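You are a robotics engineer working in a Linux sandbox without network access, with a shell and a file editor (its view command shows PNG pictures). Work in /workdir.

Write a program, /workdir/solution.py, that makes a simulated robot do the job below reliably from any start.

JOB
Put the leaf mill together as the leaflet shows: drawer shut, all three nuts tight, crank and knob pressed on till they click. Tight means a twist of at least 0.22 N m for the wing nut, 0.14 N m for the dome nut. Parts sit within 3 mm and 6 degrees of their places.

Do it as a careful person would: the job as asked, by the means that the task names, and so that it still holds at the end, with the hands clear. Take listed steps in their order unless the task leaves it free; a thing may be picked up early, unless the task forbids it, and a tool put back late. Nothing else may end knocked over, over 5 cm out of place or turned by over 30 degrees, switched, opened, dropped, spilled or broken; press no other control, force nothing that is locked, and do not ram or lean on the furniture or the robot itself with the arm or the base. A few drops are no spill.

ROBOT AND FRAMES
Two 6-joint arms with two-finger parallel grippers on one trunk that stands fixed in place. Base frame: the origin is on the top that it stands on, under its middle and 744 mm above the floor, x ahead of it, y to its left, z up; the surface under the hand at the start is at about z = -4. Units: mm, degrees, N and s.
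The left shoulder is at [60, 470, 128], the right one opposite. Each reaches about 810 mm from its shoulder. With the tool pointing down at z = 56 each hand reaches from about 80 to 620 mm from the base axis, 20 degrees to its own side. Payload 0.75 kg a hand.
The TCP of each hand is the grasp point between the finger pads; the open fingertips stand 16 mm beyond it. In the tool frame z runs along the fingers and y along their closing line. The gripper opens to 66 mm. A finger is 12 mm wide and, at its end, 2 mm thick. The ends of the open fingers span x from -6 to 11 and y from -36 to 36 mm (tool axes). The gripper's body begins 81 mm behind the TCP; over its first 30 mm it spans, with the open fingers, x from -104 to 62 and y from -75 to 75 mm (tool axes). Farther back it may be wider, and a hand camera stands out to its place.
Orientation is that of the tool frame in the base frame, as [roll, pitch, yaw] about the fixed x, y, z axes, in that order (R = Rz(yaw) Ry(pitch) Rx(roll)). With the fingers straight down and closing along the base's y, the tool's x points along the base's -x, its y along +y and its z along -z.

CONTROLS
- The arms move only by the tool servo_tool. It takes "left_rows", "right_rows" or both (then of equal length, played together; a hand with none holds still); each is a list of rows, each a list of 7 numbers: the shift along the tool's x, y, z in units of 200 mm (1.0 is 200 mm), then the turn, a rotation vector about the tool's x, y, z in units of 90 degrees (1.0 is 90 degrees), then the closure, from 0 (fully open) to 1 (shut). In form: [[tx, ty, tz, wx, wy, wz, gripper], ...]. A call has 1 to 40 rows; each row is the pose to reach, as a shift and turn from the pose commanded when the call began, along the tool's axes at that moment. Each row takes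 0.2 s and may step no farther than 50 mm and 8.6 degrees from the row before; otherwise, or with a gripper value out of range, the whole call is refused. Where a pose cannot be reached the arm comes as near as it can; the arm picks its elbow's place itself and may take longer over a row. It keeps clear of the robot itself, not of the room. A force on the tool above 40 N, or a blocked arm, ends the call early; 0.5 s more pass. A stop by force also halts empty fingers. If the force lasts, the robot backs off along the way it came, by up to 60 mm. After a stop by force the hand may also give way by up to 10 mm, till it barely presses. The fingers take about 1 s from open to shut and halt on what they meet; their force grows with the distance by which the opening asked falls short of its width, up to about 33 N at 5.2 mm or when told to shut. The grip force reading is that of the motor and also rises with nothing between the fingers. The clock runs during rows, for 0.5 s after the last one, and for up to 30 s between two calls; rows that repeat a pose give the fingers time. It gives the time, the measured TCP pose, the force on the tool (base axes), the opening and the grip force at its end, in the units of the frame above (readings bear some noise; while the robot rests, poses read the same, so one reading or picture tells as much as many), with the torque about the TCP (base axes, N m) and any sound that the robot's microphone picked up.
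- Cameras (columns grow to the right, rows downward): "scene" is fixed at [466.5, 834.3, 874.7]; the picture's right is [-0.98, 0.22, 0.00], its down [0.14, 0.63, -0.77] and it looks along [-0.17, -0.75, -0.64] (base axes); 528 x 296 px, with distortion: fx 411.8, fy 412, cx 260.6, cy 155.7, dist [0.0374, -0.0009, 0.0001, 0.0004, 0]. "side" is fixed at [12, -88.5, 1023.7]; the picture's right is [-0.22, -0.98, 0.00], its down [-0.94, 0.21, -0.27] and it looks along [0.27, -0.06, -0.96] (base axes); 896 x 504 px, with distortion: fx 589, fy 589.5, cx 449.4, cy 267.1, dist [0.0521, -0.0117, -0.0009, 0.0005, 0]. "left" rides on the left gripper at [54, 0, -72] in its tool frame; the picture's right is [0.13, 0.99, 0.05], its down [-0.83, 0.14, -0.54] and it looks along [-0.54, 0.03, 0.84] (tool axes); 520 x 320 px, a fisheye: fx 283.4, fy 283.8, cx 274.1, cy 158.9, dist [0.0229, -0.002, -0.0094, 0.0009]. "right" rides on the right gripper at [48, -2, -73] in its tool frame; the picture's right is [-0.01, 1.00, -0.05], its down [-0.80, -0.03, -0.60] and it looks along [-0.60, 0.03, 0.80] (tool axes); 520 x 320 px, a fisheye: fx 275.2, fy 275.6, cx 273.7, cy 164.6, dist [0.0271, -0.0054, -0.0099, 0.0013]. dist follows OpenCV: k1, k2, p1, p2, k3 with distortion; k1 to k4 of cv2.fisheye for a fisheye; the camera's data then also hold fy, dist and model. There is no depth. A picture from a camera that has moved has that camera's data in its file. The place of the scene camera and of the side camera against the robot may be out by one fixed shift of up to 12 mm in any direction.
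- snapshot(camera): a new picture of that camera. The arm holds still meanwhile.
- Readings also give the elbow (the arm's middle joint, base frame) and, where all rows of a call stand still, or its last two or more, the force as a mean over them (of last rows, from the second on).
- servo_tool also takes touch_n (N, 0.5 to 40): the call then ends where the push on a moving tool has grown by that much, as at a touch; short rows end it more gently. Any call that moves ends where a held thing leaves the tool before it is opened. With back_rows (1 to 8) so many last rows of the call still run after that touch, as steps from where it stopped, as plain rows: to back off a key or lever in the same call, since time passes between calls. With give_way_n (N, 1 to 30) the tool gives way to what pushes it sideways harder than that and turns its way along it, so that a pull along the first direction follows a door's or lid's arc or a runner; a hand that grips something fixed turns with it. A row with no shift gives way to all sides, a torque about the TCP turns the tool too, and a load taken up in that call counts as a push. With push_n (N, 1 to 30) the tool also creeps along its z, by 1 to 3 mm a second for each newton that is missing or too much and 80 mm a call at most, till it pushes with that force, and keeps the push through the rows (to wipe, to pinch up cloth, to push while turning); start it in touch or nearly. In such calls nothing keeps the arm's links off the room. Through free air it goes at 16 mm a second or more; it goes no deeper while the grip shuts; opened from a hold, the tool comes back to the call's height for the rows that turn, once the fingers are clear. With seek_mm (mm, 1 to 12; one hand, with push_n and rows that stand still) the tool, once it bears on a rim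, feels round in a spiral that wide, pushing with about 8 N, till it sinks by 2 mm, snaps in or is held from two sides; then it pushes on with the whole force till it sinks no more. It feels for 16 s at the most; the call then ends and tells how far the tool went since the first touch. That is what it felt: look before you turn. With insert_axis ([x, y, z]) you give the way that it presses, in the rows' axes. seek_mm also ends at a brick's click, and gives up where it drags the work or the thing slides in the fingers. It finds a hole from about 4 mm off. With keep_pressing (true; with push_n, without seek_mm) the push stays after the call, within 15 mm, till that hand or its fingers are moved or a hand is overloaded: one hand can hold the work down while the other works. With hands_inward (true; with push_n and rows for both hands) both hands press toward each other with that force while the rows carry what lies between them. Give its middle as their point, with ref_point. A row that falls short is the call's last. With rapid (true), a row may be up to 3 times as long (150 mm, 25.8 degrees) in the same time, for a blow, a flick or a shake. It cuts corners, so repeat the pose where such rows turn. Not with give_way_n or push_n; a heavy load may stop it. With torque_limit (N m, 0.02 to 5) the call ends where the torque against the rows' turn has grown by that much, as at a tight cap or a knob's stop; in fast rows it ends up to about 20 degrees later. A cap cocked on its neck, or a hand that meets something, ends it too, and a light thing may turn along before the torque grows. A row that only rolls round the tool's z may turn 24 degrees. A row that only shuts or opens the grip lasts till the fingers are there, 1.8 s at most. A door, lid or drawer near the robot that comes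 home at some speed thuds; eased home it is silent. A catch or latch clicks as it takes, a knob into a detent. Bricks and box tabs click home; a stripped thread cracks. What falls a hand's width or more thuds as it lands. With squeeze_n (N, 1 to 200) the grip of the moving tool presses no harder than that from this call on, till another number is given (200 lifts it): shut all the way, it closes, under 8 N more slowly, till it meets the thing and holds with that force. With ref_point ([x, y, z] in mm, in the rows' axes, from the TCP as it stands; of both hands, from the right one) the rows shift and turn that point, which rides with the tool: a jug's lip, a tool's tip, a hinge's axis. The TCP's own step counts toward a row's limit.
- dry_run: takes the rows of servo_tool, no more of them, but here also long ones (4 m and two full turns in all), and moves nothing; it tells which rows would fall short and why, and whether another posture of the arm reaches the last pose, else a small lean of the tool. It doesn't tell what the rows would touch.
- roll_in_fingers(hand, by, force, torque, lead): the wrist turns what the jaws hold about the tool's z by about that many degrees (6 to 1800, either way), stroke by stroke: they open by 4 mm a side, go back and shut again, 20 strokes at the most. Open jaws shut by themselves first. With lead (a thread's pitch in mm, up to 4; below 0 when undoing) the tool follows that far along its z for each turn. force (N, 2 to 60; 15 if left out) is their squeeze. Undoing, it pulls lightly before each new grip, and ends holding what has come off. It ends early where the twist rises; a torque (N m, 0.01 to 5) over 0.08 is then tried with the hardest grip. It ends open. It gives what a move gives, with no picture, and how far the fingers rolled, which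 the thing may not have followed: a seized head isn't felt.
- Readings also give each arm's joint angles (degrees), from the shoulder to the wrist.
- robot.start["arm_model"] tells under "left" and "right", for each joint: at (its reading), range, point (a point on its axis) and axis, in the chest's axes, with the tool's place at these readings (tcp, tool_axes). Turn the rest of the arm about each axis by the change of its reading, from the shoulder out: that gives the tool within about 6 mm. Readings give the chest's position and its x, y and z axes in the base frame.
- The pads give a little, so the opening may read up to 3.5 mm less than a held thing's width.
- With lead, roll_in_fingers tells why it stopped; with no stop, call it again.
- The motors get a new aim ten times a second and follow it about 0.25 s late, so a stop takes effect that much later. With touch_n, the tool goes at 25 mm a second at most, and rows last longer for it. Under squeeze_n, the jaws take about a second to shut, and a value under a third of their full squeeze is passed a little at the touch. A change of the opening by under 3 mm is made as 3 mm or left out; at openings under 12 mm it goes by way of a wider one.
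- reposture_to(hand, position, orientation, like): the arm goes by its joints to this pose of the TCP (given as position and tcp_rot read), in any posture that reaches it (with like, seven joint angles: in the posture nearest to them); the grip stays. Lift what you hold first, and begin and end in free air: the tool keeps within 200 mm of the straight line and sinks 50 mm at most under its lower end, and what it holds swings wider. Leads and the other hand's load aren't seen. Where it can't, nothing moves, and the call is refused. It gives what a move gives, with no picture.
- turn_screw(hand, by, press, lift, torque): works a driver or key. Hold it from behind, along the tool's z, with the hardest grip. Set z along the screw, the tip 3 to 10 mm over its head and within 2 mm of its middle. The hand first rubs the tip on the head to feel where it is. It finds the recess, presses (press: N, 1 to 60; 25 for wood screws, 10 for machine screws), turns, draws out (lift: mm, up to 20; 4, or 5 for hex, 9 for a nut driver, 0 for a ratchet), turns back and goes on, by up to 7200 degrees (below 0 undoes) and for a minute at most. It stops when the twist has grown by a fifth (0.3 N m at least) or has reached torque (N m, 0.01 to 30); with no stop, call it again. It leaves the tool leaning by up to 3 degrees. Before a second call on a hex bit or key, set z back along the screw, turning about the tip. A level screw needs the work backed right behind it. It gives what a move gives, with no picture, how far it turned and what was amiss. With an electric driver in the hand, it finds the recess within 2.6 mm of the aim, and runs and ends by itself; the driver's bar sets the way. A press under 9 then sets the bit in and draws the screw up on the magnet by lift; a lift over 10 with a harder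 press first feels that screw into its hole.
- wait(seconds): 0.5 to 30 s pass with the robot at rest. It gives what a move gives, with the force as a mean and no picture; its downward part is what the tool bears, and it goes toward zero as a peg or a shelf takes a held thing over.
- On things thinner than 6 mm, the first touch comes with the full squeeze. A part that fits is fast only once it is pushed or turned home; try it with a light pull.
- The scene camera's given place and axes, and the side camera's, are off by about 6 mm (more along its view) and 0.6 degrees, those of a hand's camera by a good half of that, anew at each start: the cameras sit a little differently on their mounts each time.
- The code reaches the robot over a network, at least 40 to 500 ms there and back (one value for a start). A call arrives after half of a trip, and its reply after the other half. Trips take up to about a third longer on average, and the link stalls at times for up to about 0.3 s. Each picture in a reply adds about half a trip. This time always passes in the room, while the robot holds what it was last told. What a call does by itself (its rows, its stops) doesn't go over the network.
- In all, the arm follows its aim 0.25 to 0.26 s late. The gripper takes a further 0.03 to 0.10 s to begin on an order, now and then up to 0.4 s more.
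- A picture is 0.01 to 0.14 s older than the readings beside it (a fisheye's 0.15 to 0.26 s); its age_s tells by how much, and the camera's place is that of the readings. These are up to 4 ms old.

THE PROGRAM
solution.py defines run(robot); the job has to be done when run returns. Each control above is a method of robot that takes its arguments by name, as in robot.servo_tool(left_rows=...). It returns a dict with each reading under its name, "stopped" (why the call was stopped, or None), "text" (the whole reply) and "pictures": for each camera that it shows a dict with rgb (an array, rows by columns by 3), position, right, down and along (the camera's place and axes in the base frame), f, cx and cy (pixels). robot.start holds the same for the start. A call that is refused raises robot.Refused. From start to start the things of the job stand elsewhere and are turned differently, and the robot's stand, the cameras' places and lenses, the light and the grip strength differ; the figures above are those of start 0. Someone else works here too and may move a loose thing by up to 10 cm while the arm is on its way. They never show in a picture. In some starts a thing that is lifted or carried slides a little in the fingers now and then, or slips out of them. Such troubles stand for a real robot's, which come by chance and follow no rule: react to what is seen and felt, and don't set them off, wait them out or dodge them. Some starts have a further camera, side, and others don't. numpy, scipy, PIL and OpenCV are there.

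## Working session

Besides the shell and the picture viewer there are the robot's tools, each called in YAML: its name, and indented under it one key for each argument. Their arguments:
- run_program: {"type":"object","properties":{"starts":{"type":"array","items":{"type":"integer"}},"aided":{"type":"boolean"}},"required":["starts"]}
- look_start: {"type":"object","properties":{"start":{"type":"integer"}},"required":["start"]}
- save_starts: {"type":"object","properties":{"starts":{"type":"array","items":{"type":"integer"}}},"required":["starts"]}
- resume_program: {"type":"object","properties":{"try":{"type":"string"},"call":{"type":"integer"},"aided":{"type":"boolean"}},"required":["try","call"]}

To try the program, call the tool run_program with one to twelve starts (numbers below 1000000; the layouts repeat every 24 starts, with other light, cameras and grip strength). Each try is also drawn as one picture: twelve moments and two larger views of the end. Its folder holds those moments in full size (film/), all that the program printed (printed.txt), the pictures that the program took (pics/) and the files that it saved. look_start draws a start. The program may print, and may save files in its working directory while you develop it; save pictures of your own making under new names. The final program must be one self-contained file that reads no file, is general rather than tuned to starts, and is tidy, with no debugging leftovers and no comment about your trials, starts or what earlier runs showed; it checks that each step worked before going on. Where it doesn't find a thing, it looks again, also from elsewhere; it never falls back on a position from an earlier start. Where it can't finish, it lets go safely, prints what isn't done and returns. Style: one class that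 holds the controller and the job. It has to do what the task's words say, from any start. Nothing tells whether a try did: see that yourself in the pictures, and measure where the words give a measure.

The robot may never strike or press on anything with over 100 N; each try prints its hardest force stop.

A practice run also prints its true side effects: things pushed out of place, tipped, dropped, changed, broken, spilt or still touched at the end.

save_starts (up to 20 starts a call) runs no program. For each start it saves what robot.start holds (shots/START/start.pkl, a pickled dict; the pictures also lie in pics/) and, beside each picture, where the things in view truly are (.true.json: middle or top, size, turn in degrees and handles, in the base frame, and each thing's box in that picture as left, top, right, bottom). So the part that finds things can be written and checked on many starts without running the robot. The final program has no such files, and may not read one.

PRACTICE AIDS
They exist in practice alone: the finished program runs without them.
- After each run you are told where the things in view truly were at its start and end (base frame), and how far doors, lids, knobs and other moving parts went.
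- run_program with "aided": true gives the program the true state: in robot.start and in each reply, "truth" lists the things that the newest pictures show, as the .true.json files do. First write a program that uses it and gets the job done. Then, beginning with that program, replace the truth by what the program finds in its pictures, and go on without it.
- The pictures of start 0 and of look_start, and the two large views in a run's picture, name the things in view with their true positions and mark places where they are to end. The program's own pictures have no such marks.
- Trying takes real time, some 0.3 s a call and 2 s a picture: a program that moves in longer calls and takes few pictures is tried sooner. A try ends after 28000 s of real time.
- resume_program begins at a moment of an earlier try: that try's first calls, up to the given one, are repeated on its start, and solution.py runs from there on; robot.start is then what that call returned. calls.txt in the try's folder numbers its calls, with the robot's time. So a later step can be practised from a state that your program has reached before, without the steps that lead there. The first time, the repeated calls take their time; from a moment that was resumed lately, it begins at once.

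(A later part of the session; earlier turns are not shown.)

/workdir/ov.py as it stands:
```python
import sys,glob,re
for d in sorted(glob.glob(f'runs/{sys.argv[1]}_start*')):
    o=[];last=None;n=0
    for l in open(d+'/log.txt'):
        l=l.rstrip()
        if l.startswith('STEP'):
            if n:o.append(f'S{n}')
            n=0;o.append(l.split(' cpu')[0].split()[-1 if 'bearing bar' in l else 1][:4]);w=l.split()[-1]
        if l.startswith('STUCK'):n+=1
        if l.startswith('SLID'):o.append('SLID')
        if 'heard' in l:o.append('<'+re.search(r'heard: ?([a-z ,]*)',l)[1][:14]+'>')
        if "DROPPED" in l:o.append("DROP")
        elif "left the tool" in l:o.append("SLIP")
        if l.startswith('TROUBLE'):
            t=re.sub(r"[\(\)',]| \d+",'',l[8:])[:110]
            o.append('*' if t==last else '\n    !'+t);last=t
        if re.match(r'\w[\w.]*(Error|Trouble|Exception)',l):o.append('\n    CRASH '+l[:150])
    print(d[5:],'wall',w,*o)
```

run_program:
  starts: [63,64,79,80,81,82,85,86]
  aided: true

```text
start 63: the program ran to its end; ended at 1490 s after 690 calls; force stops 0; side effects: mill plate was dropped, not set down; picture: runs/046_start63/film.png
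truly, at the start (base frame, mm): powder drawer middle [216.0, 17.0, 22.0], turned -119.0 degrees; foot bearing middle [320.0, -330.0, 11.0], turned -80.0 degrees; spindle middle [475.0, -445.0, 77.0], turned -70.0 degrees; cone burr middle [166.0, -356.0, 12.0], turned -111.0 degrees; ring burr middle [73.0, -316.0, 13.0], turned -87.0 degrees; spacer middle [133.0, 155.0, 13.0], turned -122.0 degrees; spacer middle [351.0, 76.0, 13.0], turned -113.0 degrees; clamp plate middle [437.0, -91.0, 15.0], turned 60.0 degrees; copper hopper middle [458.0, 67.0, 28.0], turned -106.0 degrees; bearing bar middle [366.0, -319.0, 7.0], turned -91.0 degrees; flanged bush middle [269.0, -388.0, 7.0], turned -94.0 degrees; nylon collar middle [185.0, -194.0, 5.0], turned -111.0 degrees; wing nut middle [299.0, 120.0, 10.0], turned -100.0 degrees; wing nut middle [338.0, 128.0, 10.0], turned -103.0 degrees; crank middle [450.0, -294.0, 15.0], turned -93.0 degrees; dome nut middle [206.0, -420.0, 10.0], turned -88.0 degrees
truly, at the end (base frame, mm): powder drawer middle [300.0, -134.0, 34.0], turned -95.0 degrees; foot bearing middle [329.0, -142.0, 81.0], turned -79.0 degrees; spindle middle [279.0, -129.0, 123.0], turned -18.0 degrees; cone burr middle [310.0, -137.0, 97.0], turned 19.0 degrees; ring burr middle [317.0, -137.0, 93.0], turned 129.0 degrees; spacer middle [326.0, -62.0, 87.0], turned -126.0 degrees; spacer middle [314.0, -211.0, 87.0], turned -165.0 degrees; clamp plate middle [210.0, -48.0, 3.0], turned 86.0 degrees; copper hopper middle [458.0, 67.0, 28.0], turned -106.0 degrees; bearing bar middle [366.0, -319.0, 7.0], turned -91.0 degrees; flanged bush middle [269.0, -388.0, 7.0], turned -94.0 degrees; nylon collar middle [185.0, -194.0, 5.0], turned -111.0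 degrees; wing nut middle [299.0, 120.0, 10.0], turned -100.0 degrees; wing nut middle [338.0, 128.0, 10.0], turned -103.0 degrees; crank middle [450.0, -294.0, 15.0], turned -93.0 degrees; dome nut middle [206.0, -420.0, 10.0], turned -88.0 degrees

start 64: the program ran to its end; ended at 3316 s after 1479 calls; force stops 0; side effects: none; picture: runs/046_start64/film.png
truly, at the start (base frame, mm): powder drawer middle [225.0, 113.0, 22.0], turned -78.0 degrees; foot bearing middle [216.0, -101.0, 10.0], turned -138.0 degrees; spindle middle [416.0, -424.0, 80.0], turned -8.0 degrees; cone burr middle [159.0, -191.0, 11.0], turned -89.0 degrees; ring burr middle [92.0, -301.0, 12.0], turned -118.0 degrees; spacer middle [338.0, 232.0, 12.0], turned -118.0 degrees; spacer middle [229.0, 252.0, 12.0], turned -102.0 degrees; clamp plate middle [448.0, -15.0, 14.0], turned 88.0 degrees; copper hopper middle [412.0, 159.0, 28.0], turned -117.0 degrees; bearing bar middle [391.0, -228.0, 6.0], turned -112.0 degrees; flanged bush middle [232.0, -334.0, 5.0], turned -91.0 degrees; nylon collar middle [309.0, -256.0, 4.0], turned -73.0 degrees; wing nut middle [189.0, 194.0, 9.0], turned -96.0 degrees; wing nut middle [280.0, 228.0, 9.0], turned -115.0 degrees; crank middle [433.0, -309.0, 14.0], turned -78.0 degrees; dome nut middle [206.0, -300.0, 8.0], turned -100.0 degrees
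truly, at the end (base frame, mm): powder drawer middle [295.0, -97.0, 35.0], turned -92.0 degrees; foot bearing middle [317.0, -97.0, 74.0], turned -90.0 degrees; spindle middle [316.0, -97.0, 143.0], turned 33.0 degrees; cone burr middle [317.0, -96.0, 100.0], turned -81.0 degrees; ring burr middle [316.0, -97.0, 91.0], turned 89.0 degrees; spacer middle [313.0, -176.0, 91.0], turned -163.0 degrees; spacer middle [319.0, -17.0, 91.0], turned -151.0 degrees; clamp plate middle [316.0, -97.0, 110.0], turned 88.0 degrees; copper hopper middle [315.0, -96.0, 137.0], turned -150.0 degrees; bearing bar middle [316.0, -97.0, 167.0], turned -94.0 degrees; flanged bush middle [316.0, -96.0, 176.0], turned -94.0 degrees; nylon collar middle [317.0, -96.0, 190.0], turned 14.0 degrees; wing nut middle [313.0, -176.0, 125.0], turned 79.0 degrees; wing nut middle [320.0, -18.0, 125.0], turned 80.0 degrees; crank middle [315.0, -139.0, 214.0], turned -92.0 degrees; dome nut middle [316.0, -97.0, 221.0], turned -51.0 degrees

start 79: the program ran to its end; ended at 776 s after 323 calls; force stops 0; side effects: the hand isn't clear of mill crank; picture: runs/046_start79/film.png
truly, at the start (base frame, mm): powder drawer middle [237.0, 38.0, 20.0], turned -96.0 degrees; foot bearing middle [351.0, -446.0, 9.0], turned -106.0 degrees; spindle middle [472.0, -402.0, 73.0], turned 39.0 degrees; cone burr middle [114.0, -292.0, 10.0], turned -74.0 degrees; ring burr middle [276.0, -407.0, 11.0], turned -59.0 degrees; spacer middle [195.0, 231.0, 11.0], turned -68.0 degrees; spacer middle [262.0, 189.0, 11.0], turned -102.0 degrees; clamp plate middle [455.0, -107.0, 13.0], turned 99.0 degrees; copper hopper middle [451.0, 75.0, 25.0], turned -47.0 degrees; bearing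 bar middle [394.0, -301.0, 5.0], turned -97.0 degrees; flanged bush middle [302.0, -296.0, 5.0], turned -112.0 degrees; nylon collar middle [306.0, -255.0, 3.0], turned -73.0 degrees; wing nut middle [418.0, 185.0, 8.0], turned -81.0 degrees; wing nut middle [338.0, 227.0, 8.0], turned -115.0 degrees; crank middle [463.0, -268.0, 13.0], turned -88.0 degrees; dome nut middle [250.0, -205.0, 7.0], turned -110.0 degrees
truly, at the end (base frame, mm): powder drawer middle [328.0, -110.0, 32.0], turned -89.0 degrees; foot bearing middle [348.0, -110.0, 68.0], turned -61.0 degrees; spindle middle [486.0, -303.0, 1.0], turned 120.0 degrees; cone burr middle [114.0, -292.0, 10.0], turned -74.0 degrees; ring burr middle [276.0, -407.0, 11.0], turned -59.0 degrees; spacer middle [195.0, 231.0, 11.0], turned -68.0 degrees; spacer middle [262.0, 189.0, 11.0], turned -102.0 degrees; clamp plate middle [208.0, -60.0, 1.0], turned 91.0 degrees; copper hopper middle [451.0, 75.0, 25.0], turned -47.0 degrees; bearing bar middle [392.0, -300.0, 5.0], turned -94.0 degrees; flanged bush middle [302.0, -296.0, 5.0], turned -112.0 degrees; nylon collar middle [306.0, -255.0, 3.0], turned -73.0 degrees; wing nut middle [418.0, 185.0, 8.0], turned -81.0 degrees; wing nut middle [338.0, 227.0, 8.0], turned -115.0 degrees; crank middle [475.0, -276.0, 18.0], turned 85.0 degrees; dome nut middle [250.0, -205.0, 7.0], turned -110.0 degrees

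start 80: the program ran to its end; ended at 8115 s after 3491 calls; force stops 1, the hardest at 40 N; side effects: none; picture: runs/046_start80/film.png
truly, at the start (base frame, mm): powder drawer middle [316.0, 87.0, 14.0], turned -114.0 degrees; foot bearing middle [111.0, -210.0, 3.0], turned -65.0 degrees; spindle middle [513.0, -389.0, 65.0], turned 141.0 degrees; cone burr middle [213.0, -387.0, 4.0], turned -127.0 degrees; ring burr middle [103.0, -334.0, 5.0], turned -56.0 degrees; spacer middle [175.0, 203.0, 5.0], turned -133.0 degrees; spacer middle [97.0, 216.0, 5.0], turned -99.0 degrees; clamp plate middle [421.0, -64.0, 8.0], turned -86.0 degrees; copper hopper middle [467.0, 83.0, 19.0], turned -106.0 degrees; bearing bar middle [384.0, -266.0, 0.0], turned -88.0 degrees; flanged bush middle [289.0, -413.0, -1.0], turned -79.0 degrees; nylon collar middle [324.0, -340.0, -2.0], turned -85.0 degrees; wing nut middle [202.0, 131.0, 2.0], turned -118.0 degrees; wing nut middle [366.0, 144.0, 2.0], turned -60.0 degrees; crank middle [488.0, -293.0, 7.0], turned -79.0 degrees; dome nut middle [224.0, -251.0, 2.0], turned -66.0 degrees
truly, at the end (base frame, mm): powder drawer middle [309.0, -105.0, 25.0], turned -89.0 degrees; foot bearing middle [328.0, -105.0, 59.0], turned -96.0 degrees; spindle middle [329.0, -104.0, 120.0], turned 119.0 degrees; cone burr middle [328.0, -105.0, 82.0], turned 141.0 degrees; ring burr middle [327.0, -105.0, 74.0], turned 170.0 degrees; spacer middle [328.0, -175.0, 74.0], turned -176.0 degrees; spacer middle [327.0, -36.0, 74.0], turned -117.0 degrees; clamp plate middle [327.0, -106.0, 91.0], turned -89.0 degrees; copper hopper middle [328.0, -105.0, 115.0], turned -132.0 degrees; bearing bar middle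 [329.0, -103.0, 141.0], turned -87.0 degrees; flanged bush middle [329.0, -103.0, 149.0], turned -3.0 degrees; nylon collar middle [329.0, -103.0, 162.0], turned -111.0 degrees; wing nut middle [328.0, -175.0, 104.0], turned 11.0 degrees; wing nut middle [327.0, -36.0, 104.0], turned 22.0 degrees; crank middle [328.0, -64.0, 178.0], turned 91.0 degrees; dome nut middle [329.0, -101.0, 189.0], turned 125.0 degrees

start 81: the program ran to its end; ended at 3011 s after 1215 calls; force stops 0; side effects: none; picture: runs/046_start81/film.png
truly, at the start (base frame, mm): powder drawer middle [226.0, 60.0, 17.0], turned -86.0 degrees; foot bearing middle [221.0, -132.0, 6.0], turned -108.0 degrees; spindle middle [487.0, -464.0, 73.0], turned -110.0 degrees; cone burr middle [184.0, -315.0, 7.0], turned -80.0 degrees; ring burr middle [309.0, -461.0, 8.0], turned -103.0 degrees; spacer middle [311.0, 104.0, 8.0], turned -96.0 degrees; spacer middle [350.0, 259.0, 8.0], turned -81.0 degrees; clamp plate middle [457.0, -141.0, 10.0], turned 105.0 degrees; copper hopper middle [520.0, 95.0, 23.0], turned -69.0 degrees; bearing bar middle [463.0, -294.0, 2.0], turned -95.0 degrees; flanged bush middle [351.0, -296.0, 2.0], turned -82.0 degrees; nylon collar middle [243.0, -309.0, 0.0], turned -57.0 degrees; wing nut middle [412.0, 98.0, 5.0], turned -138.0 degrees; wing nut middle [315.0, 163.0, 5.0], turned -76.0 degrees; crank middle [508.0, -295.0, 10.0], turned -86.0 degrees; dome nut middle [237.0, -366.0, 4.0], turned -80.0 degrees
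truly, at the end (base frame, mm): powder drawer middle [325.0, -120.0, 30.0], turned -89.0 degrees; foot bearing middle [345.0, -119.0, 67.0], turned -122.0 degrees; spindle middle [345.0, -120.0, 135.0], turned 106.0 degrees; cone burr middle [345.0, -120.0, 93.0], turned 161.0 degrees; ring burr middle [345.0, -120.0, 84.0], turned -87.0 degrees; spacer middle [347.0, -197.0, 84.0], turned -139.0 degrees; spacer middle [343.0, -44.0, 84.0], turned -141.0 degrees; clamp plate middle [345.0, -119.0, 102.0], turned 91.0 degrees; copper hopper middle [345.0, -120.0, 128.0], turned -141.0 degrees; bearing bar middle [346.0, -120.0, 157.0], turned -89.0 degrees; flanged bush middle [345.0, -120.0, 166.0], turned -35.0 degrees; nylon collar middle [345.0, -120.0, 180.0], turned -102.0 degrees; wing nut middle [347.0, -196.0, 117.0], turned -132.0 degrees; wing nut middle [344.0, -43.0, 117.0], turned -126.0 degrees; crank middle [418.0, -157.0, 10.0], turned -94.0 degrees; dome nut middle [237.0, -366.0, 4.0], turned -80.0 degrees

start 82: the program ran to its end; ended at 3722 s after 1705 calls; force stops 0; side effects: none; picture: runs/046_start82/film.png
truly, at the start (base frame, mm): powder drawer middle [157.0, -17.0, 14.0], turned -103.0 degrees; foot bearing middle [148.0, -137.0, 4.0], turned -112.0 degrees; spindle middle [474.0, -413.0, 67.0], turned 19.0 degrees; cone burr middle [231.0, -392.0, 5.0], turned -106.0 degrees; ring burr middle [177.0, -309.0, 6.0], turned -74.0 degrees; spacer middle [222.0, 74.0, 6.0], turned -57.0 degrees; spacer middle [259.0, 201.0, 6.0], turned -89.0 degrees; clamp plate middle [476.0, -31.0, 9.0], turned 110.0 degrees; copper hopper middle [393.0, 109.0, 19.0], turned -75.0 degrees; bearing bar middle [386.0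, -295.0, 0.0], turned -97.0 degrees; flanged bush middle [244.0, 107.0, -1.0], turned -83.0 degrees; nylon collar middle [283.0, -320.0, -2.0], turned -86.0 degrees; wing nut middle [265.0, -243.0, 2.0], turned 90.0 degrees; wing nut middle [421.0, 201.0, 2.0], turned -61.0 degrees; crank middle [470.0, -308.0, 8.0], turned -41.0 degrees; dome nut middle [244.0, -332.0, 2.0], turned -65.0 degrees
truly, at the end (base frame, mm): powder drawer middle [318.0, -118.0, 26.0], turned -89.0 degrees; foot bearing middle [336.0, -118.0, 61.0], turned -140.0 degrees; spindle middle [336.0, -119.0, 124.0], turned 75.0 degrees; cone burr middle [337.0, -118.0, 85.0], turned 166.0 degrees; ring burr middle [336.0, -119.0, 76.0], turned -178.0 degrees; spacer middle [337.0, -190.0, 76.0], turned -88.0 degrees; spacer middle [336.0, -47.0, 76.0], turned -120.0 degrees; clamp plate middle [336.0, -117.0, 94.0], turned 91.0 degrees; copper hopper middle [335.0, -117.0, 118.0], turned -149.0 degrees; bearing bar middle [337.0, -118.0, 145.0], turned -91.0 degrees; flanged bush middle [337.0, -119.0, 153.0], turned -91.0 degrees; nylon collar middle [337.0, -119.0, 166.0], turned -55.0 degrees; wing nut middle [337.0, -190.0, 108.0], turned -117.0 degrees; wing nut middle [336.0, -46.0, 107.0], turned -113.0 degrees; crank middle [337.0, -157.0, 187.0], turned -89.0 degrees; dome nut middle [337.0, -120.0, 194.0], turned 73.0 degrees

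start 85: the program ran to its end; ended at 3430 s after 1503 calls; force stops 1, the hardest at 40 N; side effects: none; picture: runs/046_start85/film.png
truly, at the start (base frame, mm): powder drawer middle [188.0, -95.0, 16.0], turned -107.0 degrees; foot bearing middle [292.0, -357.0, 5.0], turned -79.0 degrees; spindle middle [484.0, -549.0, 70.0], turned 91.0 degrees; cone burr middle [290.0, -465.0, 6.0], turned -78.0 degrees; ring burr middle [373.0, -545.0, 7.0], turned -98.0 degrees; spacer middle [181.0, 5.0, 7.0], turned -57.0 degrees; spacer middle [311.0, 113.0, 7.0], turned -76.0 degrees; clamp plate middle [461.0, -146.0, 9.0], turned 84.0 degrees; copper hopper middle [430.0, 13.0, 22.0], turned -102.0 degrees; bearing bar middle [405.0, -368.0, 1.0], turned -117.0 degrees; flanged bush middle [226.0, -331.0, 1.0], turned -50.0 degrees; nylon collar middle [318.0, -393.0, -1.0], turned -81.0 degrees; wing nut middle [323.0, 0.0, 4.0], turned -97.0 degrees; wing nut middle [390.0, 102.0, 4.0], turned -93.0 degrees; crank middle [517.0, -382.0, 9.0], turned -72.0 degrees; dome nut middle [236.0, -444.0, 4.0], turned -79.0 degrees
truly, at the end (base frame, mm): powder drawer middle [336.0, -212.0, 28.0], turned -88.0 degrees; foot bearing middle [356.0, -212.0, 64.0], turned -61.0 degrees; spindle middle [356.0, -213.0, 129.0], turned 144.0 degrees; cone burr middle [356.0, -212.0, 89.0], turned -2.0 degrees; ring burr middle [355.0, -212.0, 80.0], turned -5.0 degrees; spacer middle [358.0, -286.0, 80.0], turned -85.0 degrees; spacer middle [352.0, -138.0, 80.0], turned -102.0 degrees; clamp plate middle [355.0, -211.0, 98.0], turned -88.0 degrees; copper hopper middle [354.0, -211.0, 123.0], turned -89.0 degrees; bearing bar middle [356.0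, -213.0, 151.0], turned -87.0 degrees; flanged bush middle [356.0, -213.0, 160.0], turned 14.0 degrees; nylon collar middle [356.0, -213.0, 173.0], turned -58.0 degrees; wing nut middle [358.0, -286.0, 112.0], turned -166.0 degrees; wing nut middle [352.0, -138.0, 112.0], turned 179.0 degrees; crank middle [358.0, -253.0, 194.0], turned -87.0 degrees; dome nut middle [356.0, -214.0, 201.0], turned 91.0 degrees

start 86: the program ran to its end; ended at 5683 s after 2265 calls; force stops 0; side effects: press ram was pushed out of place; picture: runs/046_start86/film.png
truly, at the start (base frame, mm): powder drawer middle [286.0, 19.0, 13.0], turned -110.0 degrees; foot bearing middle [211.0, -323.0, 3.0], turned -132.0 degrees; spindle middle [498.0, -467.0, 67.0], turned -99.0 degrees; cone burr middle [171.0, -330.0, 4.0], turned -103.0 degrees; ring burr middle [216.0, -501.0, 5.0], turned -94.0 degrees; spacer middle [162.0, 28.0, 5.0], turned -80.0 degrees; spacer middle [394.0, 208.0, 5.0], turned -112.0 degrees; clamp plate middle [464.0, -114.0, 7.0], turned 90.0 degrees; copper hopper middle [480.0, 84.0, 19.0], turned -98.0 degrees; bearing bar middle [382.0, -331.0, -1.0], turned -85.0 degrees; flanged bush middle [375.0, 20.0, -2.0], turned -93.0 degrees; nylon collar middle [233.0, -188.0, -3.0], turned -120.0 degrees; wing nut middle [300.0, -352.0, 1.0], turned -89.0 degrees; wing nut middle [325.0, 161.0, 1.0], turned -99.0 degrees; crank middle [468.0, -314.0, 7.0], turned -90.0 degrees; dome nut middle [325.0, -439.0, 1.0], turned -106.0 degrees
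truly, at the end (base frame, mm): powder drawer middle [311.0, -156.0, 25.0], turned -94.0 degrees; foot bearing middle [329.0, -157.0, 62.0], turned -135.0 degrees; spindle middle [321.0, -154.0, 126.0], turned 148.0 degrees; cone burr middle [326.0, -157.0, 86.0], turned 96.0 degrees; ring burr middle [329.0, -157.0, 76.0], turned -141.0 degrees; spacer middle [324.0, -230.0, 76.0], turned -114.0 degrees; spacer middle [335.0, -85.0, 76.0], turned -161.0 degrees; clamp plate middle [330.0, -157.0, 94.0], turned 86.0 degrees; copper hopper middle [329.0, -157.0, 119.0], turned -126.0 degrees; bearing bar middle [317.0, -153.0, 147.0], turned 75.0 degrees; flanged bush middle [317.0, -153.0, 155.0], turned 1.0 degrees; nylon collar middle [316.0, -152.0, 169.0], turned -65.0 degrees; wing nut middle [325.0, -230.0, 108.0], turned -159.0 degrees; wing nut middle [335.0, -85.0, 108.0], turned 25.0 degrees; crank middle [305.0, -114.0, 187.0], turned 102.0 degrees; dome nut middle [312.0, -151.0, 196.0], turned -57.0 degrees
```

```bash
cd /workdir && ls && wc -l src/*.py && python ov.py 046 | cut -c1-220
```

```text
__pycache__
ba.py
build.py
data
dev.py
dev_steps.py
dev_survey.py
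dl.sh
ds.sh
dsum.sh
ed.py
fitm.py
harness.py
kin.py
lg.sh
lib.py
ov.py
pics
plot.py
runs
sheet.py
shots
sm.sh
solution.py
src
st.sh
start0
state
t_cal.py
t_dims.py
t_fin.py
t_find.py
t_k.py
t_k2.py
t_k3.py
t_k4.py
t_k5.py
t_lie.py
t_plan.py
t_search.py
tmp
vote.py
   223 src/a_geom.py
   116 src/b_calib.py
   139 src/c_shape.py
   129 src/d_fit.py
   185 src/e_parts.py
   164 src/f_find.py
   199 src/z1_move.py
   303 src/z2_see.py
   719 src/z3_job.py
  2177 total
046_start63 wall 1002 foun draw S15 foot SLID S2 spin cone S1 ring spac spac clam <thud> SLIP 
    !the hand was stopped on its way [mount bring carry travel] 
    !the clamp plate isnt where it was [let_go check_load] 
    !the spindle isnt seen [mount] * * * * * * 
    CRASH lib.Trouble: the spindle isn't seen
046_start64 wall 3147 foun draw SLIP 
    !the foot bearing isnt where it was [fit_drawer insert_drawer move_aside take check_load] foot spin S2 cone S2 ring spac S2 spac S1 clam S2 wing wing hopp bar flan S2 nylo S1 cran <snap> dome knob <snap> end
046_start79 wall 567 foun draw foot spin DROP 
    !the hand was stopped on its way [mount bring carry travel] 
    !the spindle isnt where it was [let_go check_load] 
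    !there is no way to take the spindle [mount bring prepare] * * * * * * 
    CRASH lib.Trouble: there is no way to take the spindle
046_start80 wall 3456 foun draw S6 foot spin DROP 
    !the hand was stopped on its way [mount bring carry travel] 
    !the spindle isnt where it was [let_go check_load] S5 cone ring spac 
    !the spacer isnt where it was [mount bring prepare <genexpr> move_aside take grip] spac clam DROP 
    !the hand was stopped on its way [mount bring prepare <genexpr> move_aside set_down travel] 
    !the clamp plate isnt where it was [let_go check_load] S2 wing wing hopp S1 bar flan S2 nylo cran 
    !the crank isnt home [mount] * * * * * * * dome DROP 
    !the hand was stopped on its way [fit_dome_nut bring carry travel] 
    !the dome nut isnt where it was [let_go check_load] 
    !the dome nut isnt tight [fit_dome_nut] * * * * * * 
    CRASH lib.Trouble: the dome nut isn't tight
046_start81 wall 2377 foun draw foot spin DROP 
    !the hand was stopped on its way [mount bring carry travel] 
    !the spindle isnt where it was [let_go check_load] cone S1 ring spac 
    !the spacer isnt where it was [mount bring prepare <genexpr> move_aside take grip] S2 spac clam S1 wing SLIP S1 wing hopp bar flan S2 nylo S1 cran <thud> DROP 
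    !the hand was stopped on its way [mount bring carry travel] 
    !the crank isnt where it was [let_go check_load] 
    !there is no way to take the crank [mount bring prepare] * * * * * * 
    CRASH lib.Trouble: there is no way to take the crank
046_start82 wall 3507 foun draw S17 foot spin cone S2 ring spac spac clam wing DROP 
    !the hand was stopped on its way [fit_wing_nut bring prepare <genexpr> move_aside set_down travel] 
    !the wing nut isnt where it was [let_go check_load] SLIP wing hopp S1 bar S2 flan S10 nylo S1 cran <snap> dome SLIP 
    !the hand was stopped on its way [fit_dome_nut bring carry travel] 
    !the dome nut isnt where it was [let_go check_load] SLIP 
    !the dome nut isnt where it was [fit_dome_nut prepare <genexpr> move_aside take check_load] knob DROP 
    !the hand was stopped on its way [fit_knob bring carry travel] 
    !the knob isnt where it was [let_go check_load] <snap> end
046_start85 wall 3195 foun draw S1 foot spin cone S2 ring S1 spac spac clam S4 wing SLIP wing hopp DROP 
    !the hand was stopped on its way [mount bring carry travel] 
    !the hopper isnt where it was [let_go check_load] bar S1 flan S8 nylo cran <thud> DROP 
    !the hand was stopped on its way [mount bring carry travel] 
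    !the crank isnt where it was [let_go check_load] <snap> S2 dome knob <snap> end
046_start86 wall 2362 foun draw foot spin cone <thud> DROP 
    !the hand was stopped on its way [mount bring carry travel] 
    !the cone burr isnt where it was [let_go check_load] ring <thud> DROP 
    !the hand was stopped on its way [mount bring carry travel] 
    !the ring burr isnt where it was [let_go check_load] spac spac clam S1 wing SLIP wing hopp bar S1 flan S1 nylo S2 cran <snap> S1 dome 
    !the dome nut isnt tight [fit_dome_nut] SLIP 
    !the hand came down on something [fit_dome_nut settle] 
    !the hand came down on something [fit_dome_nut hold_crank turn_crank straddle_top settle] * 
    !the dome nut isnt where it was [fit_dome_nut] 
    !the dome nut isnt where it was [fit_dome_nut prepare <genexpr> move_aside take grip] 
    !the dome nut isnt found [find_again] * * 
    CRASH lib.Trouble: the dome nut isn't found
```

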